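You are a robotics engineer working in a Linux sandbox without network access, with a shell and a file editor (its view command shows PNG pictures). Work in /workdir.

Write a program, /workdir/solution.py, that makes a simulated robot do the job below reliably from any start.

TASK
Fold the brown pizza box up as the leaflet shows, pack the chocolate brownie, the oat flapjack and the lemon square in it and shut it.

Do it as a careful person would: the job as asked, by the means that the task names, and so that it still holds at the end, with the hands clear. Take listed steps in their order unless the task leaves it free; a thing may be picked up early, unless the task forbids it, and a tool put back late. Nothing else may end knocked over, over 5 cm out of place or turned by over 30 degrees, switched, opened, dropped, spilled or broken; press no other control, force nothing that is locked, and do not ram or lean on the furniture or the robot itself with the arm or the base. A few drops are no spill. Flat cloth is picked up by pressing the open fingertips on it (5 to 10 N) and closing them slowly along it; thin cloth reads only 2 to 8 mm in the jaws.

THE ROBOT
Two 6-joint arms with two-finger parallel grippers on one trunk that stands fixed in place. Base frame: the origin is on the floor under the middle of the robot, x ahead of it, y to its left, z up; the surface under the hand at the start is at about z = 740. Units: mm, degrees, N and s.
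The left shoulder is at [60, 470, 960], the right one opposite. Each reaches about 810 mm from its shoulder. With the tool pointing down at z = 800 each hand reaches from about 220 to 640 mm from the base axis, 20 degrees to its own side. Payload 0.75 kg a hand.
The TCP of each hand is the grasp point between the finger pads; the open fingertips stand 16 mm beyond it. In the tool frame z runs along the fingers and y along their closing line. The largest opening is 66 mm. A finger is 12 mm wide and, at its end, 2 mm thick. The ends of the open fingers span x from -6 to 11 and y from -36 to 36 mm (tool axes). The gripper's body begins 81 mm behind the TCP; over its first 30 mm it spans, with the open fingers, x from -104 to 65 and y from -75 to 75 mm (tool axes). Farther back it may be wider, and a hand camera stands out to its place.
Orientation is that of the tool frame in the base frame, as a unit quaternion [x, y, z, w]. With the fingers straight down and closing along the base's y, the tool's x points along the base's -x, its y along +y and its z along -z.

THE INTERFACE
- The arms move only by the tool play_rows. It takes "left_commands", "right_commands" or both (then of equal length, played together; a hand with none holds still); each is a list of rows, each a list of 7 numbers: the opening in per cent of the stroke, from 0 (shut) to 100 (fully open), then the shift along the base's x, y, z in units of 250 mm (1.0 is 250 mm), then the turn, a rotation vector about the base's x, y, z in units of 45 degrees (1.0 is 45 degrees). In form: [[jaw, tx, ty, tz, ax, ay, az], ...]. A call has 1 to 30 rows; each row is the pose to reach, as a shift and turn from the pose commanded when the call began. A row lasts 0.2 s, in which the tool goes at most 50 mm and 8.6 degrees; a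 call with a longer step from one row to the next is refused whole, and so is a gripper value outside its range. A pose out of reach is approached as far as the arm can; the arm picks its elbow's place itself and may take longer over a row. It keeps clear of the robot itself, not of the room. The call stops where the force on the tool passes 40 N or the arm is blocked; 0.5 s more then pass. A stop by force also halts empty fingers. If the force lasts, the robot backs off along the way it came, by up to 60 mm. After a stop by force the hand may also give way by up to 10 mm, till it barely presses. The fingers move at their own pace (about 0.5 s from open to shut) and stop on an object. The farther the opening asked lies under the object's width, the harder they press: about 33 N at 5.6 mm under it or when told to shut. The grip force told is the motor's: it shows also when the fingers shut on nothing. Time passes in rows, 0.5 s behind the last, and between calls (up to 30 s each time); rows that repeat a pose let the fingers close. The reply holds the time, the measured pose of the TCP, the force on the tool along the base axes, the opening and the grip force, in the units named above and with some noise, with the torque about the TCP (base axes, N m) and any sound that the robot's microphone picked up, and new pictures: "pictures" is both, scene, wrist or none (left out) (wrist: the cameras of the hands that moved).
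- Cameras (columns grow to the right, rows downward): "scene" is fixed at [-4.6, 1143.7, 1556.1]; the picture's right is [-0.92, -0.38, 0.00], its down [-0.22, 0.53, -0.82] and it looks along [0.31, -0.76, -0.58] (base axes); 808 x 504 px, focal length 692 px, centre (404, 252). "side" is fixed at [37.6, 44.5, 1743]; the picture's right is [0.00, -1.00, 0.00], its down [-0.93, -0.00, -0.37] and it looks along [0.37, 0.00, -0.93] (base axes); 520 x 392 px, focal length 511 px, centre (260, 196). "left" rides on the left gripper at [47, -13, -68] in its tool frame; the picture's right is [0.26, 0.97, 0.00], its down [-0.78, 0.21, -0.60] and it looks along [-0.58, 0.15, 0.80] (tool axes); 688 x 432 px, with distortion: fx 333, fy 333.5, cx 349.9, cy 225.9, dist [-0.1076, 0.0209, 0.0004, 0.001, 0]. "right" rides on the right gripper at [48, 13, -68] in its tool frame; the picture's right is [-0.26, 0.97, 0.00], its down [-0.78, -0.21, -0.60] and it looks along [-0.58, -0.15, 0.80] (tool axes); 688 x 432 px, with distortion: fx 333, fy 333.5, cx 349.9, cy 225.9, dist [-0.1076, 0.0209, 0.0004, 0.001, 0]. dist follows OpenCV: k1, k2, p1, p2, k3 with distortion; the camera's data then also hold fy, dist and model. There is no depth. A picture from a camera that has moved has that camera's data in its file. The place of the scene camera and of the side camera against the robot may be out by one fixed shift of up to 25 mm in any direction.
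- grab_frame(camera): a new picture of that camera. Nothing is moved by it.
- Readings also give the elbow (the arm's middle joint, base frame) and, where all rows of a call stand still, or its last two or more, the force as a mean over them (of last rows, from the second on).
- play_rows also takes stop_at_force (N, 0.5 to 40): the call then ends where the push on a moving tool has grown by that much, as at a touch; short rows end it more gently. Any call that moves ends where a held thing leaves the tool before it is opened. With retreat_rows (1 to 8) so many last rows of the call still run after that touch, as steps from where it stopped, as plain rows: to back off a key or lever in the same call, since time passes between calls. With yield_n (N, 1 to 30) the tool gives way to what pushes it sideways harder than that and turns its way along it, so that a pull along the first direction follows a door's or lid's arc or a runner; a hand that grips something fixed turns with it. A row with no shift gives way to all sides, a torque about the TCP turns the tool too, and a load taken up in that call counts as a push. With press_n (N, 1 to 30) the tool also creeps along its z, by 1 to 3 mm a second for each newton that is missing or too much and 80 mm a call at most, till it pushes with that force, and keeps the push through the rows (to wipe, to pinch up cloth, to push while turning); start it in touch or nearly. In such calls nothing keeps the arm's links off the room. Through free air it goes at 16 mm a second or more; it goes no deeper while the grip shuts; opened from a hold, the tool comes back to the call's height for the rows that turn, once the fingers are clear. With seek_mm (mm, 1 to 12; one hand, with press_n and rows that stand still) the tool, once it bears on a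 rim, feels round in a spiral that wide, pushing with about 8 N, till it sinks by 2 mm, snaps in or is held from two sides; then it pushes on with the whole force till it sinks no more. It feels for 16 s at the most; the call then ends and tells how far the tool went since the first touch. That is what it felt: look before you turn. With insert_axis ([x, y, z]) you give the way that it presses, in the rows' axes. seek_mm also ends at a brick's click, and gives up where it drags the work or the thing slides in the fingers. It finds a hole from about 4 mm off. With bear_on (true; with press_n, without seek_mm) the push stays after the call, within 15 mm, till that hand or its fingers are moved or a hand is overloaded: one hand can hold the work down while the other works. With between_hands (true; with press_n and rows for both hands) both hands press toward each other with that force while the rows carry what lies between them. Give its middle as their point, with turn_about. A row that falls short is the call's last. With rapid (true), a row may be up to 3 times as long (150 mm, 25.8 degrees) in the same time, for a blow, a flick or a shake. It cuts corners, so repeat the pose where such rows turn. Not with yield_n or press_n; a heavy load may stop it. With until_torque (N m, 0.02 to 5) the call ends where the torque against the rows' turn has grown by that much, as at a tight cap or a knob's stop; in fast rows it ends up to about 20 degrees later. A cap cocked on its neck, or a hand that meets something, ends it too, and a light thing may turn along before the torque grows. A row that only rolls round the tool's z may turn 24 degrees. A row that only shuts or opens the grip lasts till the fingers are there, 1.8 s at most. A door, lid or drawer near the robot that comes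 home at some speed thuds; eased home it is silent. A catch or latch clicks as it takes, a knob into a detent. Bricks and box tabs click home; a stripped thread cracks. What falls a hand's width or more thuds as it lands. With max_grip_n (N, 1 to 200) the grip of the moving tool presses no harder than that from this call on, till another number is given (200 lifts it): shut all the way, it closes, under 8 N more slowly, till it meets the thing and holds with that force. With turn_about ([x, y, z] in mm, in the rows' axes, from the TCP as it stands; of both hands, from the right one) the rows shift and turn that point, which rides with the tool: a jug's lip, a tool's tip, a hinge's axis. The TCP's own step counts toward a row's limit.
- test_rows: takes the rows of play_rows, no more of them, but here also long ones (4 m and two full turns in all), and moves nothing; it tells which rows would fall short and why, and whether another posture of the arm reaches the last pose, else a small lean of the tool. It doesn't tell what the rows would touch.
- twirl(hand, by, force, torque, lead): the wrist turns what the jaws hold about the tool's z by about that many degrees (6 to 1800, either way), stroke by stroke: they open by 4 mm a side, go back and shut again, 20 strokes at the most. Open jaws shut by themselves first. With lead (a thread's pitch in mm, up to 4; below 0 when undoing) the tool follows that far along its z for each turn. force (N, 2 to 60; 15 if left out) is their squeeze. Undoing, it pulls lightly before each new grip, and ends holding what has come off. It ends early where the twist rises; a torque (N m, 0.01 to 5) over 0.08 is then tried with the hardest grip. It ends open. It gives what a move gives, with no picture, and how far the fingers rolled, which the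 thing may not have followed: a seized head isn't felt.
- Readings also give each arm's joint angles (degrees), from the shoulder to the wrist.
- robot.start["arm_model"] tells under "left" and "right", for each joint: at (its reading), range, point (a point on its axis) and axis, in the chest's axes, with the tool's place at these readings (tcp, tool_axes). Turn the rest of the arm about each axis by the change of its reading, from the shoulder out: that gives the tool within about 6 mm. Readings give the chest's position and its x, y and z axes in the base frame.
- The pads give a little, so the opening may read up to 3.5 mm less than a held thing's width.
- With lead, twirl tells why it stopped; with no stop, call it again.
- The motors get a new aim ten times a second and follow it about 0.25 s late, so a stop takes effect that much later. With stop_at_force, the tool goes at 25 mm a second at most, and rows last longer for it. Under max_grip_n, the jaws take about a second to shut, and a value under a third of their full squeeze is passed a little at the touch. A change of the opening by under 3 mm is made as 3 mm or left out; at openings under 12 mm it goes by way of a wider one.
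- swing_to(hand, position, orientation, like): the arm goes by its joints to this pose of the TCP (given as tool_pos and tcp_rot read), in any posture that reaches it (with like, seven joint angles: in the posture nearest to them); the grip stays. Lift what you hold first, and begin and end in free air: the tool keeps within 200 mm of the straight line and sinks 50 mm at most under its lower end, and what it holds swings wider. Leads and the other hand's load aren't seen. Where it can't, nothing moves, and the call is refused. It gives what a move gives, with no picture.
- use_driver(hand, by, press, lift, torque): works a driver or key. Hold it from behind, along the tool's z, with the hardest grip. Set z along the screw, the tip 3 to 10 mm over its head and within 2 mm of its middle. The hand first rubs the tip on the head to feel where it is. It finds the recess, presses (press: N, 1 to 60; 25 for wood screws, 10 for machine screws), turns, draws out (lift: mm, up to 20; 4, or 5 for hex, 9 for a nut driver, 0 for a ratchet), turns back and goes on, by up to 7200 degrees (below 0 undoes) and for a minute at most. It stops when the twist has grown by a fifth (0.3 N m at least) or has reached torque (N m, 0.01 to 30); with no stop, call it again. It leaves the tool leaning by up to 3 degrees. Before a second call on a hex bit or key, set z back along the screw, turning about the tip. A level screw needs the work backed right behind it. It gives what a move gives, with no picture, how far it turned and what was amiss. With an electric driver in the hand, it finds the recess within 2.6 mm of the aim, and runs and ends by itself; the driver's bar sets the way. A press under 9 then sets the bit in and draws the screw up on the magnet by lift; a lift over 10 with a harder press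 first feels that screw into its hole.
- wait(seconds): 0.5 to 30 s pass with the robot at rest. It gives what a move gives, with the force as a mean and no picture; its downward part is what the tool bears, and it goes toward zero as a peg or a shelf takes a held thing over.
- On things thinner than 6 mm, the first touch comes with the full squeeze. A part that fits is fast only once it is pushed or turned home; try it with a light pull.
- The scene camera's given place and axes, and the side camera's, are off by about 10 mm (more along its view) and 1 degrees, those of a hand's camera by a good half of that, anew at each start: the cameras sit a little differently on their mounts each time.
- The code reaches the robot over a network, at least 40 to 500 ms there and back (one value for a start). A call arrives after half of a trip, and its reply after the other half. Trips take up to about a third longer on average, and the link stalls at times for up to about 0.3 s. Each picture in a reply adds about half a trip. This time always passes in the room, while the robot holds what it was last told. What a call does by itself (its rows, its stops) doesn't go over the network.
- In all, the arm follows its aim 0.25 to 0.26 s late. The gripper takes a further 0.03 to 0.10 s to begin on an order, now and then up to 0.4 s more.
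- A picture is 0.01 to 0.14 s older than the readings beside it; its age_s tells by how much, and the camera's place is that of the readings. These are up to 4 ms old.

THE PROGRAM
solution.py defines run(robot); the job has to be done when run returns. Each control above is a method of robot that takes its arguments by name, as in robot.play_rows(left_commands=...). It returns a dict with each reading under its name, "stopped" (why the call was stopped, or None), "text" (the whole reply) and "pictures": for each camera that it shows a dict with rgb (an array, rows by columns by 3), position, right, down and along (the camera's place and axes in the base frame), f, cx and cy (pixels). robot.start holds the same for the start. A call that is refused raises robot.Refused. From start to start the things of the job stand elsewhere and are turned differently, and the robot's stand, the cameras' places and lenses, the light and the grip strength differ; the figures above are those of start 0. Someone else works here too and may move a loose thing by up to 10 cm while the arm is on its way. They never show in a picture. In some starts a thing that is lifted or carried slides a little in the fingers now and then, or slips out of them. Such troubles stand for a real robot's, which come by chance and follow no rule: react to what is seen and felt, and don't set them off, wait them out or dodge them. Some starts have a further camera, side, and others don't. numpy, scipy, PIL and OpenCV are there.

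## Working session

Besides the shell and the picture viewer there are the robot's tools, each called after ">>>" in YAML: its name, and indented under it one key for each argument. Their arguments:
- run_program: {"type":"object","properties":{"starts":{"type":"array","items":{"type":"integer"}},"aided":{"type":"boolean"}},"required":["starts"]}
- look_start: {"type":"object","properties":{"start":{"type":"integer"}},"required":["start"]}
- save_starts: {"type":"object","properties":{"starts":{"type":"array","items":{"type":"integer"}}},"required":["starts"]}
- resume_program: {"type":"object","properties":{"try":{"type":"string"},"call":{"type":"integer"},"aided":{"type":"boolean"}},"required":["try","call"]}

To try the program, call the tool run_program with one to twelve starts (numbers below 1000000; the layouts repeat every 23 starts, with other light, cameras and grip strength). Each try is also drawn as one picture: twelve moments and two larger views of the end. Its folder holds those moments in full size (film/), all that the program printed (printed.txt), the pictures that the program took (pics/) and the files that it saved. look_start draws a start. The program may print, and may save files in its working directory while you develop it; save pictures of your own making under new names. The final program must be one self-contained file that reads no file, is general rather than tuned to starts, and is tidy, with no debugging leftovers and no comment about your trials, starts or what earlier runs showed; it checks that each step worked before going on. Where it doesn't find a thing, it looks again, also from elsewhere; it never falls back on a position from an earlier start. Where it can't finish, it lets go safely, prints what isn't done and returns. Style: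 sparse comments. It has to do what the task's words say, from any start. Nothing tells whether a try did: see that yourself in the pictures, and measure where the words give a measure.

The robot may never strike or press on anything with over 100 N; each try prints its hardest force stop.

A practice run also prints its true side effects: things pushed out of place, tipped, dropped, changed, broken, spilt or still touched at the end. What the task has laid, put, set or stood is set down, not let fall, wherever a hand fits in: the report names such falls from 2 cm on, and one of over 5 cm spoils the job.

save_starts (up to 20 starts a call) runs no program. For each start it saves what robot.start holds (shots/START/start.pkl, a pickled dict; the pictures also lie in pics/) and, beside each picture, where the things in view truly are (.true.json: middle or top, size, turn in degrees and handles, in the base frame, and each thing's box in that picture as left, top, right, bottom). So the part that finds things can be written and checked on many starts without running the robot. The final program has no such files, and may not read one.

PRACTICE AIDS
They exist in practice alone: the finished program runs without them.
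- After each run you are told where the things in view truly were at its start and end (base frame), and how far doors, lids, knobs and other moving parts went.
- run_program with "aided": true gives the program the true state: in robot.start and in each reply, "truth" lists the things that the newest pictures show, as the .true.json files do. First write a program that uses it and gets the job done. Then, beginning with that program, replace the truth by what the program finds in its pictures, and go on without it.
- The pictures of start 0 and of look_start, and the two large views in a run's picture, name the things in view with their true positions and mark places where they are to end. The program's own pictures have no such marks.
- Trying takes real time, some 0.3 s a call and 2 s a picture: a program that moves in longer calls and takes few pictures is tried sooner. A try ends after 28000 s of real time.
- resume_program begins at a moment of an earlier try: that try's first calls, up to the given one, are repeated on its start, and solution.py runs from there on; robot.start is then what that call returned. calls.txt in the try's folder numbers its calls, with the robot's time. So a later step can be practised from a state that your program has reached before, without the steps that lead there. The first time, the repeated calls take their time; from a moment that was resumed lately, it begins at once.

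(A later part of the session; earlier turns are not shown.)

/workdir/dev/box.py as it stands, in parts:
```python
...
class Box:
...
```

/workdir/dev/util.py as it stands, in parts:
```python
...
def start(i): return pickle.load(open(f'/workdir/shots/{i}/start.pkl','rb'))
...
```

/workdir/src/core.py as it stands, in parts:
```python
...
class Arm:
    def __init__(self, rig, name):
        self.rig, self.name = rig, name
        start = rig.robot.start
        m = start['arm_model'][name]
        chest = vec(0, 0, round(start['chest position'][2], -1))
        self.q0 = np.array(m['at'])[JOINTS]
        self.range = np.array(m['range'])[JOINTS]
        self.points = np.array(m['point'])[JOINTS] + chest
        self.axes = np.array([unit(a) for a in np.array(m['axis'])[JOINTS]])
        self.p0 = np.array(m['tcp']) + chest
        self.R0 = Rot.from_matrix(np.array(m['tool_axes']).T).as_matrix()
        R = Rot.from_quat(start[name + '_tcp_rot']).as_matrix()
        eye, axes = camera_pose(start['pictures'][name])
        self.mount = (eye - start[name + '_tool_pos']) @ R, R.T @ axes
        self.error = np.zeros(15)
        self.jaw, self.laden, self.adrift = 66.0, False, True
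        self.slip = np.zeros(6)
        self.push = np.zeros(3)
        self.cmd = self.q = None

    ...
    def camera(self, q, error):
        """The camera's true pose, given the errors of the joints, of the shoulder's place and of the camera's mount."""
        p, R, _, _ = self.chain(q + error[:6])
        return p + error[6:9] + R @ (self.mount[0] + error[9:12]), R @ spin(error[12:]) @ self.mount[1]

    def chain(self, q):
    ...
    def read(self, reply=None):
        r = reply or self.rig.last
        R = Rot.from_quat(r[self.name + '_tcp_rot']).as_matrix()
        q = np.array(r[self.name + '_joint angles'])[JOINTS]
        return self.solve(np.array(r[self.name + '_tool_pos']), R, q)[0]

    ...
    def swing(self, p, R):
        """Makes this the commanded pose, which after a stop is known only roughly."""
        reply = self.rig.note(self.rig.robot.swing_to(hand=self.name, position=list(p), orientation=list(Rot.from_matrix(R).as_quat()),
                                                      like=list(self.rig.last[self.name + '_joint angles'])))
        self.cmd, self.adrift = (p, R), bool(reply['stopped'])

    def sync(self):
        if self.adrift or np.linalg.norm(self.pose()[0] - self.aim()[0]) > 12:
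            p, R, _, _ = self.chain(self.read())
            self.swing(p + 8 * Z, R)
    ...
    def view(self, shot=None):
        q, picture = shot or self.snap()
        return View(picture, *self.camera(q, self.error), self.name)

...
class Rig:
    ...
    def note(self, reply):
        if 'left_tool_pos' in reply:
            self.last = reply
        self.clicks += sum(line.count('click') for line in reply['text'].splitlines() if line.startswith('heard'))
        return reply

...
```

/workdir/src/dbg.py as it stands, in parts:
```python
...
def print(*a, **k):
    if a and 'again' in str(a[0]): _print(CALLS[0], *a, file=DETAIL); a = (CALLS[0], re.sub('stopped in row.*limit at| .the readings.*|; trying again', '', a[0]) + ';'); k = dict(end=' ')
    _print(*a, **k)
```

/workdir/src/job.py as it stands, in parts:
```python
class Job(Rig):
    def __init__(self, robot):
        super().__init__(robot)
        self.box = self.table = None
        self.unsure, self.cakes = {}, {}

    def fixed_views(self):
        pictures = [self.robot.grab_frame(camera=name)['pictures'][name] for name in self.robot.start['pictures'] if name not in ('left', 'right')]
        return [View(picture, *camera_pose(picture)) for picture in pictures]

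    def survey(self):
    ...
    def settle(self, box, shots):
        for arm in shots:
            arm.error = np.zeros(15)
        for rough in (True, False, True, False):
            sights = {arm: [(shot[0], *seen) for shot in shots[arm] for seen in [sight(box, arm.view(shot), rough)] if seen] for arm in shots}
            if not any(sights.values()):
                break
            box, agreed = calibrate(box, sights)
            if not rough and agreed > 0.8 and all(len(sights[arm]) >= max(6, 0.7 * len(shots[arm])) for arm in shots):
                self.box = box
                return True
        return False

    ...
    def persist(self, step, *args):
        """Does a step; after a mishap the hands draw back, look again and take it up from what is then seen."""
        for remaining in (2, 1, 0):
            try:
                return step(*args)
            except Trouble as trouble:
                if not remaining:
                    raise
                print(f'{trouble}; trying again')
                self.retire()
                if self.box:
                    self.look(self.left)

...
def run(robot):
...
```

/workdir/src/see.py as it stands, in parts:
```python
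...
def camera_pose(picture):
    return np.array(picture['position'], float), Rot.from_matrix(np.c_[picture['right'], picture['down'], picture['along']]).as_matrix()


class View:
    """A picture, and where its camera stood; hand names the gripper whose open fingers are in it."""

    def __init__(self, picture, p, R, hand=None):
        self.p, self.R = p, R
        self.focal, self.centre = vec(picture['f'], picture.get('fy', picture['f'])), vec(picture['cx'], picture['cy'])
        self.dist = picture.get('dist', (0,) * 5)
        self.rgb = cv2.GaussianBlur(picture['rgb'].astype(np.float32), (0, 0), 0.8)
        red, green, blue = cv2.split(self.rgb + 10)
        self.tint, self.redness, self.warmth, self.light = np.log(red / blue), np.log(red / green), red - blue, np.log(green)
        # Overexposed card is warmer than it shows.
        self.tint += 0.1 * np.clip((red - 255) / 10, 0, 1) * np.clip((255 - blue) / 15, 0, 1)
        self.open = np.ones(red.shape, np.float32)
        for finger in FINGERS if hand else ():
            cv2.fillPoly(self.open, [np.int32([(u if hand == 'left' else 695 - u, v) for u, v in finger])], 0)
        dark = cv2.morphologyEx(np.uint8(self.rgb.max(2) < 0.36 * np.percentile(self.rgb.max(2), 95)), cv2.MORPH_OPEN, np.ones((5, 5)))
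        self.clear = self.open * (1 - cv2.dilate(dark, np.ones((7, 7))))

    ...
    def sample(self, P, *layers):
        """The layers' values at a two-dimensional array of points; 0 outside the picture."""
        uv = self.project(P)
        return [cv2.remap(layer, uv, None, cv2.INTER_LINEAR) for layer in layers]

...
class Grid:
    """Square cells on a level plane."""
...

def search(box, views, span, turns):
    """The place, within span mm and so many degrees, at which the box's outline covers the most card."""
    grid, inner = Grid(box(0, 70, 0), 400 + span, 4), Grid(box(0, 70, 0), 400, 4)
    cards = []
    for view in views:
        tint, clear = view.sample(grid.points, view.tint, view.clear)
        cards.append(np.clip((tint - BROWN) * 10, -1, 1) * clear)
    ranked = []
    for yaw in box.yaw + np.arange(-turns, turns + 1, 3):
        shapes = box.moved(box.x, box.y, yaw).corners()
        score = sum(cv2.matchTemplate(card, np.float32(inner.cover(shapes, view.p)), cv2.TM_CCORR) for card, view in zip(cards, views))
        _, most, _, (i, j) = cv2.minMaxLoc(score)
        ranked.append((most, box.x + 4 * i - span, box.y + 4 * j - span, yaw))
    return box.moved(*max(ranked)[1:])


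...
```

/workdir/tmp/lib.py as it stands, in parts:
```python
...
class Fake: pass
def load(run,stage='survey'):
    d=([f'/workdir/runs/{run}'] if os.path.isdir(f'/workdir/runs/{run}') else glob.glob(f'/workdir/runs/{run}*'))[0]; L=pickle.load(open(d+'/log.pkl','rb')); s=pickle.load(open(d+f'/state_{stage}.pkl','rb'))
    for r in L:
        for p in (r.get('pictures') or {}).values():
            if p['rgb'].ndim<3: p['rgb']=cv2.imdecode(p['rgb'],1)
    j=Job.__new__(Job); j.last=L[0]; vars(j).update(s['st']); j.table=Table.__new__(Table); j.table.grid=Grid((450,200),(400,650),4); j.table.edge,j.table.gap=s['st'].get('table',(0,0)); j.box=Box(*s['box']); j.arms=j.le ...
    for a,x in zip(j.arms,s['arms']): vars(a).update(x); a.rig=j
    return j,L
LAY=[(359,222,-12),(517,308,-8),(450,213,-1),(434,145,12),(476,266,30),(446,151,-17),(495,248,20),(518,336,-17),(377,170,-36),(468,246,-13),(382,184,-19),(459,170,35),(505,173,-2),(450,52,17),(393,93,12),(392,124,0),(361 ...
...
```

```bash
cd /workdir && tail -c +29001 src/job.py; cat src/dbg.py exp/b.py exp/e.py d.sh
```

```text
import pickle, time, traceback, sys
np.set_printoptions(suppress=True, precision=1, linewidth=200)
LOG = []; TRUTH = {}; PREV = {}; STATE = {}
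NAMES = {'left side': 'left side', 'right side': 'right side', 'front wall': 'front', 'wall top': 'top', 'inner wall': 'inner', 'back wall': 'back', 'lid': 'lid', 'lid flap': 'flap', 'left lid wing': 'left wing', 'right lid wing': 'right wing', 'left front ear': 'left front ear', 'right front ear': 'right front ear', 'left back ear': 'left back ear', 'right back ear': 'right back ear'}
SH = {'left side': 'LS', 'right side': 'RS', 'front': 'FW', 'top': 'WT', 'inner': 'IW', 'back': 'BW', 'lid': 'LID', 'flap': 'FL', 'left wing': 'LW', 'right wing': 'RW', 'left front ear': 'LFE', 'right front ear': 'RFE', 'left back ear': 'LBE', 'right back ear': 'RBE'}
TB = Box(0, 0, 0); CALLS = [0]; VERBOSE = [1]
DETAIL = open('detail.txt', 'w')
def say(*a):
    print(CALLS[0], *a); print(CALLS[0], *a, file=DETAIL)
def detail(*a):
    print(CALLS[0], *a, file=DETAIL)
    if VERBOSE[0] > 1: print(CALLS[0], *a)
def absorb(r):
    for x in r.get('truth') or []:
        n = x['name'].replace('brown pizza ', '').replace('box ', ''); TRUTH[n] = x
        if n in NAMES: TB.angle[NAMES[n]] = x['now']
        if n == 'box': TB.x, TB.y, TB.yaw = *x['centre'][:2], x['yaw']
def changes():
    if 'box' not in TRUTH: return ''
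    s = ''; t = TRUTH['box']
    b = f" T {TB.x:.0f},{TB.y:.0f},{TB.yaw:.0f}" + (f" z{t['centre'][2]-741.5:.0f} t{t['tilt']}" if t['tilt'] or t['centre'][2] > 743 else '')
    if b != PREV.get('b'): s += b
    PREV['b'] = b
    for n in CAKES:
        if n in TRUTH:
            x = TRUTH[n]; c = f" {n.split()[1][:4]}{TB.local(vec(*x['centre'])).round().astype(int) if abs(TB.local(vec(*x['centre']))[:2]).max()<100 else np.int32(x['centre'])}{x['yaw']:.0f}" + (f"t{x['tilt']}" if x['tilt'] else '')
            if c != PREV.get(n): s += c
            PREV[n] = c
    for n in SH:
        if abs(TB.angle[n] - PREV.get(n, 0)) > .9: s += f" {SH[n]}={TB.angle[n]:.0f}"; PREV[n] = TB.angle[n]
    return s
class Spy:
    def __init__(s, robot): s.r = robot; s.start = robot.start; s.Refused = robot.Refused; absorb(robot.start); LOG.append(dict(robot.start, n=CALLS[0]))
    def __getattr__(s, name):
        def call(**k):
            who = [f.name for f in traceback.extract_stack()[:-1] if f.name not in ('play', 'follow', 'wrapped', 'run', '<module>', 'call', '_run_code', '_run_module_as_main', 'persist')][-3:]
            if SPY_PICS and name == 'play_rows' and k.get('pictures') == 'none' and set(who) & SPY_PICS: k['pictures'] = 'wrist'
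            r = getattr(s.r, name)(**k); CALLS[0] += 1; absorb(r)
            LOG.append(dict({a: b for a, b in r.items() if a not in ('pictures', 'text', 'truth')}, n=CALLS[0], who=who, pictures={c: dict(p, rgb=cv2.imencode('.png', p['rgb'])[1]) for c, p in (r.get('pictures') or {}).items()}))
            line = '.'.join(who)
            j = STATE.get('job')
            if name == 'play_rows' and j:
                a = j.left if 'left_commands' in k else j.right; j.last = r; b = j.box or TB
                line += f" {a.name[0]}{b.local(a.at(vec(3.5,0,16))).round().astype(int)} F{(np.array(r[a.name+'_force'])@b.R).round().astype(int)} w{a.width():.0f}/{a.squeeze():.0f}"
            detail(line + changes())
            if r.get('stopped'): detail('STOP', line, r['stopped'][:90])
            for l in r.get('text', '').split('\n'):
                if re.search('heard', l): detail('!!', who[-2:], l[:100])
            return r
        return call
SPY_PICS = set(); KEEP_PICS = True
def mark(j, tag):
    b = j.box
    print(CALLS[0], tag, end='; ')
    detail('==', tag, f'box {b.x:.0f},{b.y:.0f},{b.yaw:.0f}', ' '.join(f'{SH[n]}={b.angle[n]:.0f}' + (f'({TB.angle[n]:.0f})' if TRUTH and abs(TB.angle[n] - b.angle[n]) > 2.5 else '') for n in SH if abs(b.angle[n]) > .5))
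    st = {k: v for k, v in vars(j).items() if k not in ('robot', 'last', 'arms', 'left', 'right', 'box', 'table', 'cakes')}; st['table'] = (j.table.edge, np.int16(j.table.gap))
    pickle.dump(dict(call=CALLS[0], cakes={n: (c.p, c.yaw) for n, c in j.cakes.items()}, box=(b.x, b.y, b.yaw, b.angle), st=st, tb=(TB.x, TB.y, TB.yaw, TB.angle), arms=[{k: v for k, v in vars(a).items() if k != 'rig'} for a in j.arms], cams=list(j.robot.start['pictures'])), open(f'state_{tag}.pkl', 'wb'))
def restore(robot, blob):
    s = min(map(pickle.loads, blob), key=lambda s: sum(np.abs(a['q'] - a['error'][:6] - np.array(robot.start[a['name'] + '_joint angles'])[JOINTS]).sum() for a in s['arms']))
    CALLS[0] = s['call']; TB.x, TB.y, TB.yaw, TB.angle = s['tb']
    j = Job.__new__(Job); j.robot = Spy(robot); j.last = robot.start; vars(j).update(s['st']); j.box = Box(*s['box'])
    j.unsure = s['st'].get('unsure', {}); j.clicks = s['st'].get('clicks', 0); j.cakes = {n: Cake(n, *c) for n, c in s.get('cakes', {}).items()}
    j.table = Table.__new__(Table); j.table.grid = Grid((450, 200), (400, 650), 4); j.table.edge, j.table.gap = s['st']['table']
    j.robot.start = dict(robot.start, pictures=dict.fromkeys(s['cams']))
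    j.arms = j.left, j.right = Arm.__new__(Arm), Arm.__new__(Arm)
    for a, d in zip(j.arms, s['arms']): a.adrift = False; vars(a).update(d); a.rig = j
    return j
BLOB = None
def guard(f):
    def run(robot):
        try:
            j = STATE['job'] = restore(robot, BLOB) if BLOB else Job(Spy(robot))
            f(j)
        except Trouble as e: say('TROUBLE', str(e)[:70], [f.name for f in traceback.extract_tb(e.__traceback__)][2:]); j.retire()
        except Exception as e: say('CRASH', repr(e)[:200], [(f.name, f.lineno) for f in traceback.extract_tb(e.__traceback__)][2:])
        finally: pickle.dump(LOG, open('log.pkl', 'wb')); DETAIL.close()
    return run
_calibrate = calibrate
def calibrate(box, sights):
    b, a = _calibrate(box, sights); detail('cal', [len(s) for s in sights.values()], round(a, 2), *[x.error[:9] for x in sights]); return b, a
_update = Job.update
def update(j, views, guess=None):
    before = j.box; scans = dict(j.unsure); ok = _update(j, views, guess); b = j.box
    LOG.append(dict(update=dict(before=(before.x, before.y, before.yaw, before.angle), scans=scans, n=CALLS[0], views=[(v.p, v.R) for v in views], truth=(TB.x, TB.y, TB.yaw, dict(TB.angle)))))
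    (say if VERBOSE[0] else detail)(f'see{len(views)} {ok} {b.x:.0f},{b.y:.0f},{b.yaw:.0f}', ' '.join(f'{SH[n]}={b.angle[n]:.0f}' + (f'({TB.angle[n]:.0f})' if TRUTH else '') for n in SH if n in scans or TRUTH and abs(TB.angle[n] - b.angle[n]) > 4))
    return ok
Job.update = update
_follow = Arm.follow
def follow(a, steps, **o):
    r = _follow(a, steps, **o)
    LOG.append(dict(follow=a.name, q=a.q.copy(), slip=a.slip.copy(), push=a.push.copy(), lead=a.lead(a.q, a.slip, a.push), read=a.read() + a.offset, force=r[a.name + '_force'], n=CALLS[0], who=LOG[-1].get('who')))
    return r
Arm.follow = follow
_spot = spot
def spot(view, name, centre, half, box):
    c = _spot(view, name, centre, half, box); x = TRUTH.get(name)
    LOG.append(dict(spot=dict(name=name, centre=centre, half=half, box=(box.x, box.y, box.yaw, box.angle), view=(view.p, view.R), truth=x, n=CALLS[0])))
    m = 90 if 'brow' in name else 180
    detail('spot', name, half, (f"err {c.p[:2] - x['centre'][:2]} z{c.p[2] - 740:.0f} {(c.yaw - x['yaw'] + m / 2) % m - m / 2:.1f}" if x else f'{c.p}') + f' {c.likeness(view):.2f}' if c else None)
    return c
_carry = Job.carry
def carry(j, cake, goal, grasp, swing):
    detail('carry', cake.name, cake.p, grasp.arm.name, grasp.lean, grasp.aside, j.box.local(goal)[:2], round(swing)); return _carry(j, cake, goal, grasp, swing)
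Job.carry = carry
_print = print
def print(*a, **k):
    if a and 'again' in str(a[0]): _print(CALLS[0], *a, file=DETAIL); a = (CALLS[0], re.sub('stopped in row.*limit at| .the readings.*|; trying again', '', a[0]) + ';'); k = dict(end=' ')
    _print(*a, **k)
STEPS='survey sides ears front_wall wall_top double_wall lid_edges back_wall pack shut'.split()
VERBOSE[0]=0; UNTIL=None
@guard
def run(j):
    for s in STEPS[STEPS.index(STAGE)+1 if STAGE in STEPS else 0:UNTIL]: j.persist(getattr(j,s)); mark(j,s)
STEPS='survey sides ears front_wall wall_top double_wall lid_edges back_wall pack shut'.split()
VERBOSE[0]=0; UNTIL=6
@guard
def run(j):
    for s in STEPS[STEPS.index(STAGE)+1 if STAGE in STEPS else 0:UNTIL]: j.persist(getattr(j,s)); mark(j,s)
#!/bin/bash
# d.sh RUN [from] [to]
f=$(ls -d /workdir/runs/$1* | head -1); [ -d /workdir/runs/$1 ] && f=/workdir/runs/$1
awk -v a=${2:-0} -v b=${3:-99999} '$1>=a && $1<=b' $f/detail.txt | grep -v -E "${SKIP:-look\.|snap|hold\.|land\.|slide|park|sync}" | cut -c1-${W:-130}
```

```bash
cd /workdir && cat tmp/lib.py tmp/tint.py tmp/sv2.py tmp/st.py
```

```text
import sys,pickle,time,glob,os; sys.path.insert(0,'/workdir/dev')
for f in('core','box','see','act','cake','job'):
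    if os.path.exists(f'/workdir/src/{f}.py'): exec(compile(open(f'/workdir/src/{f}.py').read(),f,'exec'))
import util
np.set_printoptions(suppress=True,precision=2,linewidth=200)
def draw(view,box,reach=3):
    im=np.ascontiguousarray(view.rgb[...,::-1].astype(np.uint8)); e=view.edges(box,reach)
    for (u,v),f,s,fr in zip(view.project(e.points),e.found,e.shown,e.free):
        cv2.circle(im,(int(u*8),int(v*8)),10,(0,255,0) if f and fr else (255,255,0) if f else (0,0,255) if s else (255,0,255),-1,cv2.LINE_AA,3)
    return im
def sheet(ims,cols=3,w=430,out='/workdir/tmp/m.png'):
    ims=[cv2.resize(i,(w,int(w*.63)),interpolation=cv2.INTER_AREA) for i in ims]; ims+=[ims[0]*0]*(-len(ims)%cols)
    cv2.imwrite(out,np.vstack([np.hstack(ims[i:i+cols]) for i in range(0,len(ims),cols)]))
class Fake: pass
def load(run,stage='survey'):
    d=([f'/workdir/runs/{run}'] if os.path.isdir(f'/workdir/runs/{run}') else glob.glob(f'/workdir/runs/{run}*'))[0]; L=pickle.load(open(d+'/log.pkl','rb')); s=pickle.load(open(d+f'/state_{stage}.pkl','rb'))
    for r in L:
        for p in (r.get('pictures') or {}).values():
            if p['rgb'].ndim<3: p['rgb']=cv2.imdecode(p['rgb'],1)
    j=Job.__new__(Job); j.last=L[0]; vars(j).update(s['st']); j.table=Table.__new__(Table); j.table.grid=Grid((450,200),(400,650),4); j.table.edge,j.table.gap=s['st'].get('table',(0,0)); j.box=Box(*s['box']); j.arms=j.left,j.right=Arm.__new__(Arm),Arm.__new__(Arm)
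    for a,x in zip(j.arms,s['arms']): vars(a).update(x); a.rig=j
    return j,L
LAY=[(359,222,-12),(517,308,-8),(450,213,-1),(434,145,12),(476,266,30),(446,151,-17),(495,248,20),(518,336,-17),(377,170,-36),(468,246,-13),(382,184,-19),(459,170,35),(505,173,-2),(450,52,17),(393,93,12),(392,124,0),(361,100,-25),(465,60,-6),(453,99,31),(477,100,9),(355,76,-19),(489,234,-3),(308,284,18)]
EDGE=[206,318,270,273,314,308,298,218,209,279,193,266,209,310,257,254,234,266,321,308,199,260,154]
def fake(s):
    r=Fake(); r.start=pickle.load(open(f'/workdir/shots/{s}/start.pkl','rb')); return Job(r)
import json
def things(s):
    T={}
    for f in glob.glob(f'/workdir/shots/{s}/**/*.true.json',recursive=True):
        d=json.load(open(f)); d=d if isinstance(d,list) else d.get('things',d)
        for x in d: T[x['name']]=x
    return T
def world(s):
    j=fake(s); T=things(s)
    j.cakes={n:Cake(n,vec(*T[n]['centre'][:2],748),T[n]['yaw']) for n in CAKES}
    f=j.cakes['oat flapjack']; t=j.table=Table.__new__(Table); t.grid=g=Grid((450,200),(400,650),4); t.edge=EDGE[s]
    board=f.p+np.array([(a*55,b*125,0) for a in(-1,1) for b in(-1,1)])@turn(Z,f.yaw+4).T
    free=1-cv2.dilate(g.cover([board]),np.ones((3,3))); free[(g.points[...,0]>630)&(g.points[...,1]>20)&(g.points[...,1]<450)]=0
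    t.gap=4*(cv2.distanceTransform(free,cv2.DIST_L2,5)-cv2.distanceTransform(1-free,cv2.DIST_L2,5))
    j.box=Box(*LAY[s]); return j
DONE={**dict.fromkeys(PANELS,90.0),'base':0,'left tab':0,'right tab':0,'back':41,'lid':0,'flap':55}
exec(open('/workdir/tmp/lib.py').read())
for s in sorted(map(int,os.listdir('/workdir/shots'))):
    st=pickle.load(open(f'/workdir/shots/{s}/start.pkl','rb')); box=Box(*LAY[s%23]); out=[]
    T=things(s); f=vec(*T['oat flapjack']['centre'][:2],748); R=turn(Z,T['oat flapjack']['yaw']+4)
    for n in ('scene','side','left','right'):
        if n not in st['pictures']: out.append(' '*17); continue
        p=st['pictures'][n]; v=View(p,*camera_pose(p),n if n in('left','right') else None)
        G=np.array([[box(x,y,3) for x in range(-70,71,10)] for y in range(-150,280,10)]); G2=np.array([[box(x,y,0) for x in (150,160,170,-150,-160)] for y in range(-150,280,10)])
        G3=np.array([[f+R@vec(x,y,0) for x in (-40,-20,0,20,40)] for y in (-40,40,-38,38)])
        m=[]
        for g in (G,G2,G3):
            t,c=v.sample(g,v.tint,v.clear); m.append(np.median(t[c>.99]) if (c>.99).sum()>8 else np.nan)
        out.append(' '.join(f'{100*a:4.0f}' for a in m)+'   ')
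    print(f'{s:3d}',*out)
exec(open('/workdir/tmp/lib.py').read())
L=pickle.load(open('/workdir/tmp/100_start29.pkl','rb'))
r=Fake(); r.start=L[0]; j=Job(r); j.right.error[:9]=[0.4,0.3,-0.5,-2.3,-0.2,1.4,-1.3,3,0]; j.left.error[:9]=[-0.3,0.2,-0.4,-0.2,0,4.2,1.3,-3,0.1]; box=Box(495,247,20)
for a in j.arms[::-1]:
  for x in [x for x in L[1:] if a.name in (x.get('pictures') or {})][:11 if a is j.right else 3]:
        v=a.view((a.read(x),x['pictures'][a.name]))
        seen,met,H=fit(box,[v],reaches=(25,16,10,6,4,2.5,2),firm=(20,8),slack=(1e-3,1e-3)); e=v.edges(seen,3)
        px=e.noise/0.6
        ti,rgb=v.sample(np.array([e.points-3*px[:,None]*e.normals,e.points+3*px[:,None]*e.normals]),v.tint,v.rgb)
        bad=e.shown&~e.found; good=e.shown&e.found
        print(a.name,round(met,2),'good',np.median(ti[:,good],1),np.median(rgb[0,good],0),'bad',bad.sum(),*((np.median(ti[:,bad],1),np.median(rgb[0,bad],0),np.median(rgb[1,bad],0),np.median(px[bad]).round(1)) if bad.any() else ()))
exec(open('/workdir/tmp/lib.py').read())
from multiprocessing import Pool
S0=dict.fromkeys(PANELS,0.); S1={**S0,'left side':85}; S2={**S1,'right side':85}; S3={**S2,**dict.fromkeys(EARS,90)}; S4={**S3,'inner':20}; S5={**S4,'front':50}
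S6={**S5,'front':42,'top':50}; S7={**S6,'front':90,'top':90,'inner':90}; S8={**S7,'left wing':92}; S9={**S8,'right wing':92}; S10={**S9,'flap':45}
def one(s):
    j=world(s); out=[]; got=[]
    class Stop(Exception): pass
    def place(wish,suits,near=30):
        try: g=j.station(wish,suits,(0,-10,10,-20,20)); got.append(f'{g.x:.0f},{g.y:.0f},{g.yaw:.0f}')
        except Trouble: got.append('NONE')
        raise Stop
    j.place=place
    def step(tag,shape,f):
        j.box=Box(450,200,0,shape)
        try: f()
        except Stop: pass
        out.append(tag+' '+got[-1])
    fo=lambda n,w:(lambda: place(w,lambda box,spare: j.foldable(box,n,spare,25)))
    step('RS',S1,fo('right side',(430,235,0))); step('ears',S2,j.ears); step('IW',S3,fo('inner',(400,225,0))); step('FW',{**S4,'front':9},j.front_wall); step('top',S5,j.wall_top)
    step('roll',S6,j.roll); step('latch',S7,j.latch); step('LW',S7,fo('left wing',(400,150,0))); step('RW',S8,fo('right wing',(400,150,0))); step('FL',S9,fo('flap',(400,150,0))); step('lid',S10,j.back_wall)
    return f'{s:2d} '+' '.join(out)
if __name__=='__main__':
    for l in Pool(2).imap(one,[int(a) for a in sys.argv[1:]] or range(23)): print(l,flush=True)
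```

```bash
cd /workdir && cat > tmp/tint2.py <<'E'
exec(open('/workdir/tmp/lib.py').read())
rows=[]
for s in sorted(map(int,os.listdir('/workdir/shots'))):
    st=pickle.load(open(f'/workdir/shots/{s}/start.pkl','rb')); box=Box(*LAY[s%23])
    for k,n in enumerate(('scene','side','left','right')):
        if n not in st['pictures']: continue
        p=st['pictures'][n]; v=View(p,*camera_pose(p),n if n in('left','right') else None)
        G=np.array([[box(x,y,3) for x in range(-70,71,10)] for y in range(-150,280,10)])
        t,r,l,c=v.sample(G,v.tint,v.redness,v.light,v.clear); ok=c>.99
        card=[np.median(a[ok]) if ok.sum()>20 else np.nan for a in (t,r,l)]
        t,r,l,c=v.sample(Grid((520,0),(180,550),10).points,v.tint,v.redness,v.light,v.clear); ok=c>.99
        q=np.percentile(t[ok],20); near=ok&(abs(t-q)<0.04)
        rows.append((s,k,*card,np.median(t[near]),np.median(r[near]),np.median(l[near]),near.sum()/ok.sum()))
R=np.array(rows)
for k in range(4):
    A=R[R[:,1]==k]; print(k,len(A))
    for nm,a in (('card t',A[:,2]),('tab t',A[:,5]),('diff t',A[:,2]-A[:,5]),('card r',A[:,3]),('tab r',A[:,6]),('diff r',A[:,3]-A[:,6]),('card l',np.exp(A[:,4])),('share',A[:,8])): print('  ',nm,np.nanpercentile(a,[0,10,50,90,100]))
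print(R[R[:,0]==29])
E
python3 tmp/tint2.py
```

```text
0 40
   card t [0.23 0.3  0.36 0.43 0.63]
   tab t [-0.22 -0.18 -0.14 -0.04  0.11]
   diff t [0.29 0.43 0.51 0.58 0.62]
   card r [0.03 0.05 0.11 0.14 0.2 ]
   tab r [-0.18 -0.15 -0.11 -0.04  0.05]
   diff r [0.06 0.16 0.22 0.26 0.28]
   card l [172.89 180.71 209.51 244.88 256.71]
   share [0.26 0.34 0.44 0.54 0.6 ]
1 40
   card t [0.23 0.31 0.38 0.45 0.47]
   tab t [-0.25 -0.22 -0.15 -0.11 -0.05]
   diff t [0.4  0.48 0.53 0.6  0.62]
   card r [0.03 0.07 0.11 0.14 0.15]
   tab r [-0.18 -0.16 -0.12 -0.09 -0.06]
   diff r [0.16 0.2  0.23 0.27 0.28]
   card l [146.77 165.77 191.2  214.46 254.85]
   share [0.28 0.33 0.45 0.58 0.62]
2 40
   card t [0.23 0.34 0.43 0.51 0.6 ]
   tab t [-0.25 -0.2  -0.14 -0.05  0.02]
   diff t [0.45 0.49 0.57 0.61 0.65]
   card r [0.03 0.1  0.14 0.18 0.22]
   tab r [-0.19 -0.15 -0.12 -0.07 -0.02]
   diff r [0.19 0.21 0.25 0.28 0.3 ]
   card l [145.48 169.2  190.93 216.47 225.13]
   share [0.23 0.27 0.37 0.49 0.57]
3 40
   card t [0.23 0.28 0.37 0.49 0.55]
   tab t [-0.23 -0.2  -0.15 -0.09  0.08]
   diff t [0.43 0.45 0.52 0.65 0.69]
   card r [0.05 0.07 0.11 0.15 0.19]
   tab r [-0.16 -0.15 -0.12 -0.08 -0.01]
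   diff r [0.13 0.2  0.23 0.28 0.31]
   card l [139.33 158.1  203.02 237.09 251.68]
   share [0.43 0.46 0.53 0.6  0.67]
[[29.    0.    0.32  0.1   5.43 -0.13 -0.1   5.31  0.39]
 [29.    1.    0.33  0.1   5.28 -0.15 -0.12  4.98  0.34]
 [29.    2.    0.23  0.03  5.36 -0.25 -0.19  5.31  0.28]
 [29.    3.    0.28  0.07  5.38 -0.2  -0.14  5.28  0.55]]
```

```bash
cd /workdir && cp -r src src_bak11 && python3 - <<'E'
import re
def sub(f,a,b,n=1):
    s=open(f).read(); assert s.count(a)>=1,(f,a); assert n!=1 or s.count(a)==1,(f,a,s.count(a)); open(f,'w').write(s.replace(a,b))
sub('src/core.py','''        reply = self.rig.note(self.rig.robot.swing_to(hand=self.name, position=list(p), orientation=list(Rot.from_matrix(R).as_quat()),
                                                      like=list(self.rig.last[self.name + '_joint angles'])))
        self.cmd, self.adrift = (p, R), bool(reply['stopped'])
''','''        try:
            reply = self.rig.note(self.rig.robot.swing_to(hand=self.name, position=list(p), orientation=list(Rot.from_matrix(R).as_quat()),
                                                          like=list(self.rig.last[self.name + '_joint angles'])))
            self.cmd, self.adrift = (p, R), bool(reply['stopped'])
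        except self.rig.robot.Refused:
            self.cmd, self.adrift = self.chain(self.read())[:2], True
''')
sub('src/job.py','''            except Trouble as trouble:
                if not remaining:''','''            except (Trouble, self.robot.Refused) as trouble:
                if not remaining:''')
sub('src/see.py','''    def __init__(self, picture, p, R, hand=None):''','''    def __init__(self, picture, p, R, gains=(1, 1, 1), hand=None):''')
sub('src/see.py','''        red, green, blue = cv2.split(self.rgb + 10)
''','''        red, green, blue = cv2.split((self.rgb + 10) * np.float32(gains))
''')
sub('src/see.py','''0.1 * np.clip((red - 255) / 10, 0, 1) * np.clip((255 - blue) / 15, 0, 1)''','''0.1 * np.clip((self.rgb[..., 0] - 245) / 10, 0, 1) * np.clip((245 - self.rgb[..., 2]) / 15, 0, 1)''')
sub('src/see.py','''def search(box, views, span, turns):''','''def balance(views):
    """Gains for red, green and blue that take the camera's cast off the flat blank, the warmest large thing in view."""
    points = Grid((490, 150), (170, 400), 10).points
    tint, redness, clear = np.concatenate([view.sample(points, view.tint, view.redness, view.clear) for view in views], 1)
    card = (clear > 0.99) & (abs(tint - np.percentile(tint[clear > 0.99], 88)) < 0.06)
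    red, blue = 0.13 - np.median(redness[card]), 0.42 - np.median(tint[card])
    return np.exp([red, 0, red - blue])


def search(box, views, span, turns):''')
E
cat > tmp/tint3.py <<'E'
exec(open('/workdir/tmp/lib.py').read())
rows=[]
for s in sorted(map(int,os.listdir('/workdir/shots'))):
    st=pickle.load(open(f'/workdir/shots/{s}/start.pkl','rb')); box=Box(*LAY[s%23])
    for k,n in enumerate(('scene','side','left','right')):
        if n not in st['pictures']: continue
        p=st['pictures'][n]; h=n if n in('left','right') else None; v=View(p,*camera_pose(p),hand=h); v=View(p,*camera_pose(p),balance([v]),h)
        G=np.array([[box(x,y,3) for x in range(-70,71,10)] for y in range(-150,280,10)])
        t,r,l,c=v.sample(G,v.tint,v.redness,v.light,v.clear); ok=c>.99
        card=[np.median(a[ok]) if ok.sum()>20 else np.nan for a in (t,r,l)]
        t,r,l,c=v.sample(Grid((520,0),(180,550),10).points,v.tint,v.redness,v.light,v.clear); ok=c>.99
        q=np.percentile(t[ok],20); near=ok&(abs(t-q)<0.04)
        rows.append((s,k,*card,np.median(t[near]),np.median(r[near]),np.median(l[near]),near.sum()/ok.sum()))
R=np.array(rows)
for k in range(4):
    A=R[R[:,1]==k]; print(k,len(A))
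    for nm,a in (('card t',A[:,2]),('tab t',A[:,5]),('card r',A[:,3])): print('  ',nm,np.nanpercentile(a,[0,10,50,90,100]))
print(R[(R[:,1]<2)&((R[:,2]<.33)|(R[:,5]>0.03))])
E
python3 tmp/tint3.py
```

```text
Traceback (most recent call last):
  File "/workdir/tmp/tint3.py", line 7, in <module>
    p=st['pictures'][n]; h=n if n in('left','right') else None; v=View(p,*camera_pose(p),hand=h); v=View(p,*camera_pose(p),balance([v]),h)
                                                                                                                           ~~~~~~~^^^^^
  File "see", line 169, in balance
IndexError: index -1 is out of bounds for axis 0 with size 0
```

```bash
cd /workdir && sed -i "s/enumerate(('scene','side','left','right'))/enumerate(('scene','side'))/; s/for k in range(4)/for k in range(2)/" tmp/tint3.py && python3 tmp/tint3.py; ls runs | tail -30
```

```text
0 40
   card t [0.3  0.35 0.42 0.42 0.43]
   tab t [-0.2  -0.17 -0.1  -0.03  0.05]
   card r [0.07 0.09 0.13 0.13 0.13]
1 40
   card t [0.36 0.39 0.42 0.42 0.43]
   tab t [-0.2  -0.19 -0.12 -0.07  0.03]
   card r [0.1  0.12 0.13 0.13 0.13]
[[ 3.    0.    0.39  0.12  5.37  0.04 -0.05  5.25  0.46]
 [31.    0.    0.3   0.08  5.3  -0.2  -0.14  5.1   0.34]
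 [34.    0.    0.34  0.09  5.55  0.05  0.03  5.53  0.45]
 [37.    0.    0.32  0.07  5.54 -0.03  0.01  5.49  0.51]]
093_start2
093_start3
093_start5
093_start8
093_start9
094_start1
094_start11
094_start12
094_start13
094_start18
094_start2
094_start20
094_start22
094_start4
094_start6
094_start7
094_start8
095_start12
096_start12
097_start12
098_start18
099_start12
100_start24
100_start29
100_start30
100_start31
100_start35
100_start36
100_start43
100_start45
```

```bash
cd /workdir && cat > tmp/ed.py <<'E'
def sub(f,a,b,n=1):
    f='/workdir/src/'+f+'.py'; s=open(f).read(); assert s.count(a)==n,(f,a,s.count(a)); open(f,'w').write(s.replace(a,b))
E
python3 - <<'E'
exec(open('/workdir/tmp/ed.py').read())
sub('see','0.13 - np.median(redness[card]), 0.42','0.12 - np.median(redness[card]), 0.4')
sub('core','''        self.error = np.zeros(15)
''','''        self.error, self.gains = np.zeros(15), np.ones(3)
''')
sub('core','''self.camera(q, self.error), self.name)''','''self.camera(q, self.error), self.gains, self.name)''')
sub('job','''        self.unsure, self.cakes = {}, {}
''','''        self.unsure, self.cakes, self.gains = {}, {}, {}
''')
sub('job','''        pictures = [self.robot.grab_frame(camera=name)['pictures'][name] for name in self.robot.start['pictures'] if name not in ('left', 'right')]
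        return [View(picture, *camera_pose(picture)) for picture in pictures]
''','''        pictures = {name: self.robot.grab_frame(camera=name)['pictures'][name] for name in self.robot.start['pictures'] if name not in ('left', 'right')}
        if not self.box:
            self.gains = {name: balance([View(picture, *camera_pose(picture))]) for name, picture in pictures.items()}
        return [View(picture, *camera_pose(picture), self.gains[name]) for name, picture in pictures.items()]
''')
sub('job','''            arm.error = np.zeros(15)
''','''            arm.error, arm.gains = np.zeros(15), np.ones(3)
            arm.gains = balance([arm.view(shot) for shot in shots[arm]])
''')
sub('dbg',"a.adrift = False; vars(a)","a.adrift = False; a.gains = np.ones(3); vars(a)")
sub('dbg',"j.unsure = s['st'].get('unsure', {});","j.gains = s['st'].get('gains', dict.fromkeys(s['cams'], np.ones(3))); j.unsure = s['st'].get('unsure', {});")
E
sed -i 's/for a,x in zip(j.arms,s\[.arms.\]): vars(a)/for a,x in zip(j.arms,s["arms"]): a.gains=np.ones(3); vars(a)/' tmp/lib.py
cat > tmp/sv3.py <<'E'
exec(open('/workdir/tmp/lib.py').read())
from multiprocessing import Pool
_c=calibrate
def one(run):
    global calibrate
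    L=pickle.load(open(f'/workdir/runs/{run}/log.pkl','rb')); out=[run]
    L=[r for r in L if 'pictures' in r][:75]
    for r in L:
        for p in (r.get('pictures') or {}).values():
            if p['rgb'].ndim<3: p['rgb']=cv2.imdecode(p['rgb'],1)
    r=Fake(); r.start=L[0]; j=Job(r)
    fx=[x['pictures'][n] for n in('scene','side') for x in [x for x in L[1:] if n in x['pictures']][:1]]
    fixed=[View(p,*camera_pose(p),balance([View(p,*camera_pose(p))])) for p in fx]
    box=search(Box(430,190,0),fixed,260,90)
    shots={a:[(a.read(x),x['pictures'][a.name]) for x in L[1:] if a.name in x['pictures'] and 'survey' in x['who']][:15] for a in j.arms}
    def cal(b,s):
        o=_c(b,s); out.append(f'{[len(v) for v in s.values()]}{o[1]:.2f}'); return o
    calibrate=cal
    ok=j.settle(box,shots)
    return *out,[len(s) for s in shots.values()],ok,[a.gains for a in j.arms],j.box and np.round([j.box.x,j.box.y,j.box.yaw],1),LAY[int(run.split('start')[1])%23]
if __name__=='__main__':
    for l in Pool(2).imap(one,sys.argv[1:]): print(*l,flush=True)
E
time python3 tmp/sv3.py $(ls runs | grep ^100_)
```

```text
100_start24 [15, 9]1.00 [15, 10]1.00 [15, 11] True [array([1.01, 1.  , 0.99]), array([1.07, 1.  , 0.96])] [521.  306.   -8.6] (517, 308, -8)
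100_start29 [15, 10]1.00 [15, 10]1.00 [15, 11] True [array([1.09, 1.  , 0.94]), array([1.07, 1.  , 0.89])] [497.9 247.1  20.1] (495, 248, 20)
100_start30 [14, 10]1.00 [15, 10]1.00 [15, 11] True [array([0.99, 1.  , 1.05]), array([1.05, 1.  , 0.97])] [520.8 333.5 -17.3] (518, 336, -17)
100_start31 [15, 10]1.00 [15, 10]1.00 [15, 10] True [array([0.98, 1.  , 1.04]), array([1.02, 1.  , 0.99])] [375.2 171.4 -35.9] (377, 170, -36)
100_start35 [9, 11]1.00 [15, 11]1.00 [15, 11] True [array([0.97, 1.  , 1.03]), array([1.  , 1.  , 1.02])] [501.8 168.2  -2.6] (505, 173, -2)
100_start36 [12, 11]1.00 [15, 11]1.00 [15, 11] True [array([1.03, 1.  , 0.96]), array([1., 1., 1.])] [457.7  57.1  17.5] (450, 52, 17)
100_start43 [15, 10]1.00 [15, 10]1.00 [15, 10] True [array([1.01, 1.  , 1.01]), array([1.01, 1.  , 0.98])] [356.9  74.7 -19.6] (355, 76, -19)
100_start45 [15, 9]1.00 [15, 9]1.00 [15, 10] True [array([0.97, 1.  , 1.02]), array([1.  , 1.  , 0.99])] [311.7 288.1  18.4] (308, 284, 18)
real	1m2.996s
user	1m59.126s
sys	0m3.218s
```

```bash
cd /workdir && for r in 100_start30 100_start43; do grep -n '== ' runs/$r/detail.txt | cut -c1-60 | head -5; done; SKIP='snap|hold\.|park|sync|gaze|slide\.(move|go)|hover|land\.|leave|touch' W=150 ./d.sh 100_start43 $(grep '== ears' runs/100_start43/detail.txt | cut -d' ' -f1) $(grep '== front_wall' runs/100_start43/detail.txt | cut -d' ' -f1)
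```

```text
63:60 == survey box 521,333,-17 
217:193 == sides box 391,257,-1 LS=86 RS=86 LFE=-10 RFE=-4 L
274:247 == ears box 390,242,1 LS=88 RS=86 LFE=90 RFE=89 LBE=
386:348 == front_wall box 389,220,0 LS=88 RS=87 FW=55(51) IW
400:360 == wall_top box 385,225,1 LS=87 RS=87 FW=41 WT=43(47
61:58 == survey box 357,75,-20 
210:184 == sides box 410,232,-1 LS=86 RS=87 LFE=-10 RFE=-4(-
256:228 == ears box 410,233,-1 LS=87 RS=88 LFE=90 RFE=88(90)
363:324 == front_wall box 402,200,1 LS=87 RS=87 FW=53 IW=22(
377:336 == wall_top box 398,204,1 LS=87 RS=87 FW=39 WT=53 IW
228 see2 True 410,233,-1 LFE=90(91) RFE=88(90) LBE=90(91) RBE=93(91)
228 == ears box 410,233,-1 LS=87 RS=88 LFE=90 RFE=88(90) LBE=90 RBE=93
230 see1 True 409,233,-1 
233 fold.stroke.move l[ -19 -163    2] F[ 7 -9  7] w56/7
234 stroke.roll.move l[ -19 -163    2] F[ 5 -6 10] w56/7
235 fold.stroke.move l[ -19 -163    2] F[ 4 -6 32] w56/7 WT=1
236 fold.stroke.grip l[ -19 -163    2] F[-3  3 29] w56/12
237 stroke.roll.move l[ -26 -145    4] F[-1 -1  7] w0/0 T 405,231,-2 LFE=103
238 stroke.rock.move l[ -24 -176    3] F[-7  9  6] w66/1 T 405,233,-2 WT=0 LFE=91
239 fold.stroke.move l[ -20 -163  113] F[ 1 -2 -5] w66/0
240 see1 True 407,231,-2 IW=-1(-0)
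243 fold.stroke.move l[ -20 -163    2] F[ 6 -7  9] w56/5 T 405,232,-2
244 stroke.roll.move l[ -20 -163    2] F[ 6 -6  9] w56/7
245 fold.stroke.move l[ -20 -163    2] F[ 3 -4 32] w56/7 WT=1
246 fold.stroke.grip l[ -20 -163    2] F[-3  4 29] w56/13
247 stroke.roll.move l[ -25 -145    4] F[ 2 -1  3] w0/16 T 403,229,-2 LFE=96
248 stroke.rock.move l[ -24 -177    3] F[-6  9  4] w66/1 T 402,232,-2 WT=0 LFE=91
249 fold.stroke.move l[ -19 -165  115] F[ 1 -2 -4] w66/0 T 403,232,-2
250 see1 True 405,231,-2 IW=-1(0)
253 fold.stroke.move l[ -21 -163    2] F[ 5 -6  9] w56/7 T 403,231,-2
254 stroke.roll.move l[ -21 -163    2] F[ 6 -7 10] w56/7
255 fold.stroke.move l[ -21 -163    2] F[-5  5 31] w56/7 WT=1
256 fold.stroke.grip l[ -21 -163    2] F[-1  1 33] w56/10
257 stroke.roll.move l[ -22 -157   19] F[ 4 -7 19] w48/10 T 402,234,-2 WT=20 IW=22 LFE=108
258 stroke.rock.move l[ -18 -170    3] F[-6  8  5] w66/0 T 402,236,-2 LS=86 WT=4 IW=5 LFE=91
259 fold.stroke.move l[ -19 -163  114] F[ 2 -2 -4] w66/0 T 401,236,-2
260 see1 True 403,234,-2 IW=7(5)
264 fold.stroke.move l[ -21 -162    2] F[ 3 -5 30] w58/10 T 401,234,-2
265 fold.stroke.grip l[ -21 -162    2] F[ 3 -4 30] w58/10
266 stroke.roll.move l[ -22 -155   19] F[ 3 -5 17] w47/8 T 401,239,-2 WT=19 IW=32 LFE=108
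267 stroke.rock.move l[ -19 -168    3] F[-7  9  5] w64/1 T 401,240,-2 WT=4 IW=10 LFE=91
268 fold.stroke.move l[ -21 -165  114] F[ 1 -2 -6] w64/0
269 see1 True 402,238,-2 WT=0(4) IW=13(10)
273 fold.stroke.move l[ -21 -161    2] F[ 2 -4 11] w52/9 WT=5
274 fold.stroke.grip l[ -22 -162    3] F[ 1 -3  8] w44/6 T 400,242,-2 IW=12
275 stroke.roll.move l[ -21 -160   15] F[ 5 -5  9] w41/10 WT=15 IW=34
276 stroke.rock.move l[ -20 -174    3] F[-6  7  5] w66/0 T 400,244,-2 FW=-2 WT=2 IW=12
277 fold.stroke.move l[ -20 -164  113] F[ 0 -2 -5] w66/0 WT=4
278 see1 True 402,242,-2 IW=13(12)
281 fold.stroke.move l[ -20 -162    2] F[ 5 -6 11] w54/6 T 400,242,-2
282 fold.stroke.grip l[ -20 -163    2] F[ 3 -5  8] w47/10 T 400,244,-2 LBE=90
283 stroke.roll.move l[ -21 -161   16] F[ 6 -7  9] w41/9 T 400,245,-2 WT=15 IW=35
284 stroke.rock.move l[ -19 -176    3] F[-6  8  5] w66/0 T 400,246,-2 FW=-2 WT=2 IW=14
285 fold.stroke.move l[ -20 -166  114] F[ 1 -1 -5] w66/0 WT=4
286 see1 True 402,244,-2 WT=0(4) IW=15(14)
290 fold.stroke.move l[ -21 -162    2] F[ 2 -3  8] w50/6 T 400,245,-2 FW=-0
291 fold.stroke.grip l[ -22 -164    3] F[-1  0  8] w43/6 T 400,247,-2 IW=16
292 stroke.roll.move l[ -21 -160   15] F[ 3 -3 11] w40/10 T 400,248,-2 WT=12 IW=40
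293 stroke.rock.move l[ -19 -176    3] F[-6  7  6] w66/0 T 400,249,-2 FW=-2 WT=2 IW=16
294 fold.stroke.move l[ -19 -164  113] F[ 2 -2 -6] w66/0 T 400,248,-2 WT=4
295 see1 True 403,247,-2 WT=0(4) IW=19(16)
305 see2 True 401,201,1 WT=0(4)
309 front_wall.go r[  -1 -220   58] F[-5 -5  3] w0/20
310 front_wall.move r[   1 -200    2] F[-5 -5  5] w0/20
311 front_wall.move r[  -1 -174   30] F[ 1  0 -7] w0/19 FW=9 WT=11 IW=23
312 front_wall.move r[  -2 -154   58] F[-1 -1 -5] w0/20 FW=25 WT=15 IW=29
313 front_wall.move r[  -3 -122   81] F[ -7 -10   3] w0/20 FW=50
314 front_wall.move r[ -4 -87  86] F[ -8 -11   2] w0/19 FW=74
315 front_wall.move r[ -3 -62  81] F[ -8 -13   3] w0/20 FW=90
316 front_wall.wait WT=17 IW=31
317 front_wall.move r[  -1 -209   67] F[ 8  7 -6] w0/20 FW=52 WT=7 IW=18
324 see2 True 402,200,1 FW=53(52) WT=0(7) IW=22(18)
324 == front_wall box 402,200,1 LS=87 RS=87 FW=53 IW=22(18) LFE=90 RFE=89 LBE=92 RBE=91
```

```bash
cd /workdir && for r in 30 31 36 35 24; do echo "-- $r"; SKIP='snap|hold\.|park|sync|gaze|slide\.(move|go)|hover|land\.|leave|touch|stroke|look\.' W=110 ./d.sh 100_start$r $(grep '== ears' runs/100_start$r/detail.txt | cut -d' ' -f1) $(grep '== front_wall' runs/100_start$r/detail.txt | cut -d' ' -f1) | grep -v -E 'wait|== ' | awk '/front_wall.go/{n=0} {n++} n<=5 || /see/' | tail -22; done
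```

```text
-- 30
247 see2 True 390,242,1 LFE=90(92) RFE=89(91) LBE=93(92) RBE=93(91)
249 see1 True 388,241,1 
259 see1 True 385,243,-0 IW=-1(-0)
270 see1 True 383,245,-1 IW=-2(0)
281 see1 True 381,245,-1 IW=2(3)
292 see1 True 380,251,-2 IW=14(16)
301 see1 True 381,258,-3 IW=15(17)
310 see1 True 381,263,-3 IW=16(18)
319 see1 True 382,267,-3 IW=19(20)
329 see2 True 389,221,-0 
333 front_wall.go r[  -1 -218   58] F[-6 -7  2] w0/16
334 front_wall.move r[   6 -200   10] F[-4 -7 12] w0/15 squa[371 -56 757]117t1
335 front_wall.move r[   5 -177   30] F[ 1 -2 -6] w0/16 squa[370 -40 757]118 FW=7 WT=6 IW=28
336 front_wall.move r[   4 -156   57] F[ 1 -1 -8] w0/16 FW=21 WT=11 IW=38
337 front_wall.move r[  -2 -123   81] F[ -8 -11   3] w0/16 FW=48
348 see2 True 389,220,0 FW=55(51)
-- 31
216 see2 True 394,240,-2 LFE=90(91) RFE=88(91) LBE=93(92) RBE=92(91)
218 see1 True 393,240,-2 
228 see1 True 393,242,-3 IW=-1(-0)
239 see1 True 390,244,-3 IW=1(-0)
250 see1 True 390,244,-3 WT=0(9) IW=11(2)
258 see1 True 389,247,-3 WT=0(10) IW=13(4)
267 see1 True 388,250,-3 WT=0(10) IW=13(4)
276 see1 True 387,255,-4 WT=0(10) IW=16(6)
285 see1 True 388,256,-4 WT=0(9) IW=17(9)
294 see1 True 389,260,-5 WT=0(9) IW=20(11)
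304 see2 True 395,200,-0 WT=0(9) IW=20(11)
308 front_wall.go r[  -2 -218   58] F[-6 -6  4] w0/25
309 front_wall.move r[  -1 -202    2] F[-5 -5  6] w0/26
310 front_wall.move r[  -2 -174   30] F[ 0 -1 -8] w0/26 FW=9 WT=17 IW=17
311 front_wall.move r[  -3 -154   56] F[ 0 -1 -8] w0/26 FW=23 WT=24 IW=23
312 front_wall.move r[  -3 -123   80] F[ -6 -10   3] w0/25 FW=49
323 see2 True 395,200,-0 FW=55(52) WT=0(13) IW=22(13)
-- 36
235 see2 True 405,235,1 LFE=90(91) RFE=88(90) LBE=92(91) RBE=93(91)
237 see1 True 406,234,1 
247 see1 True 404,234,2 IW=-1(-0)
257 see1 True 403,235,2 IW=-1(-1)
267 see1 True 401,238,1 WT=0(6) IW=6(2)
275 see1 True 400,240,1 WT=0(7) IW=13(7)
283 see1 True 399,243,1 WT=0(7) IW=14(8)
292 see1 True 400,245,1 WT=0(7) IW=15(10)
301 see1 True 398,251,1 WT=0(7) IW=15(10)
309 see1 True 397,255,1 WT=0(7) IW=16(10)
318 see1 True 397,256,2 WT=0(8) IW=21(15)
328 see2 True 400,205,1 WT=0(8) IW=23(15)
332 front_wall.go r[  -1 -216   58] F[-4 -5  3] w0/26
333 front_wall.move r[   0 -201    2] F[-4 -5  4] w0/26
334 front_wall.move r[  -3 -171   33] F[ 4  3 -7] w0/26 FW=10 WT=16 IW=22
335 front_wall.move r[  -3 -151   59] F[ 1 -1 -8] w0/26 FW=24 WT=21 IW=28
336 front_wall.move r[  -3 -119   82] F[-7 -9  3] w0/26 FW=49
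347 see2 True 400,204,1 FW=54(52) WT=0(11) IW=25(16)
-- 35
234 see2 True 411,238,-1 LFE=89(91) RFE=84(87) LBE=91(91) RBE=92(90)
236 see1 True 411,237,-1 
246 see1 True 410,244,-1 IW=9(11)
255 see1 True 410,250,-1 IW=17(19)
265 see2 True 401,204,1 
269 front_wall.go r[  -2 -219   58] F[-5 -5  3] w0/20
270 front_wall.move r[  -1 -201    2] F[-5 -6  5] w0/19
271 front_wall.move r[  -1 -174   29] F[ 1  1 -8] w0/20 FW=10 WT=5 IW=28
272 front_wall.move r[  -1 -154   56] F[ 1  0 -8] w0/20 FW=25 WT=9 IW=34
273 front_wall.move r[  -3 -123   81] F[-7 -9  2] w0/20 FW=50
284 see2 True 401,204,1 FW=56(52)
-- 24
232 see2 True 401,238,-2 LFE=90(91) RFE=89(90) LBE=93(92) RBE=92(90)
234 see1 True 402,238,-2 
244 see1 True 401,241,-2 IW=9(11)
252 see1 True 399,246,-2 IW=19(20)
262 see2 True 401,204,-0 
266 front_wall.go r[  -2 -219   59] F[-4 -5  3] w0/26
267 front_wall.move r[   4 -199    8] F[-4 -5  7] w0/26 brow[445 -50 756]-121t1
268 front_wall.move r[  -1 -174   31] F[ 1 -1 -7] w0/26 brow[445 -49 758]-121 FW=10 WT=6 IW=27
269 front_wall.move r[  -1 -154   57] F[ 1  1 -7] w0/26 FW=25 WT=10 IW=35
270 front_wall.move r[  -1 -122   82] F[ -7 -10   3] w0/25 FW=51
281 see2 True 402,203,-1 FW=53(52)
```

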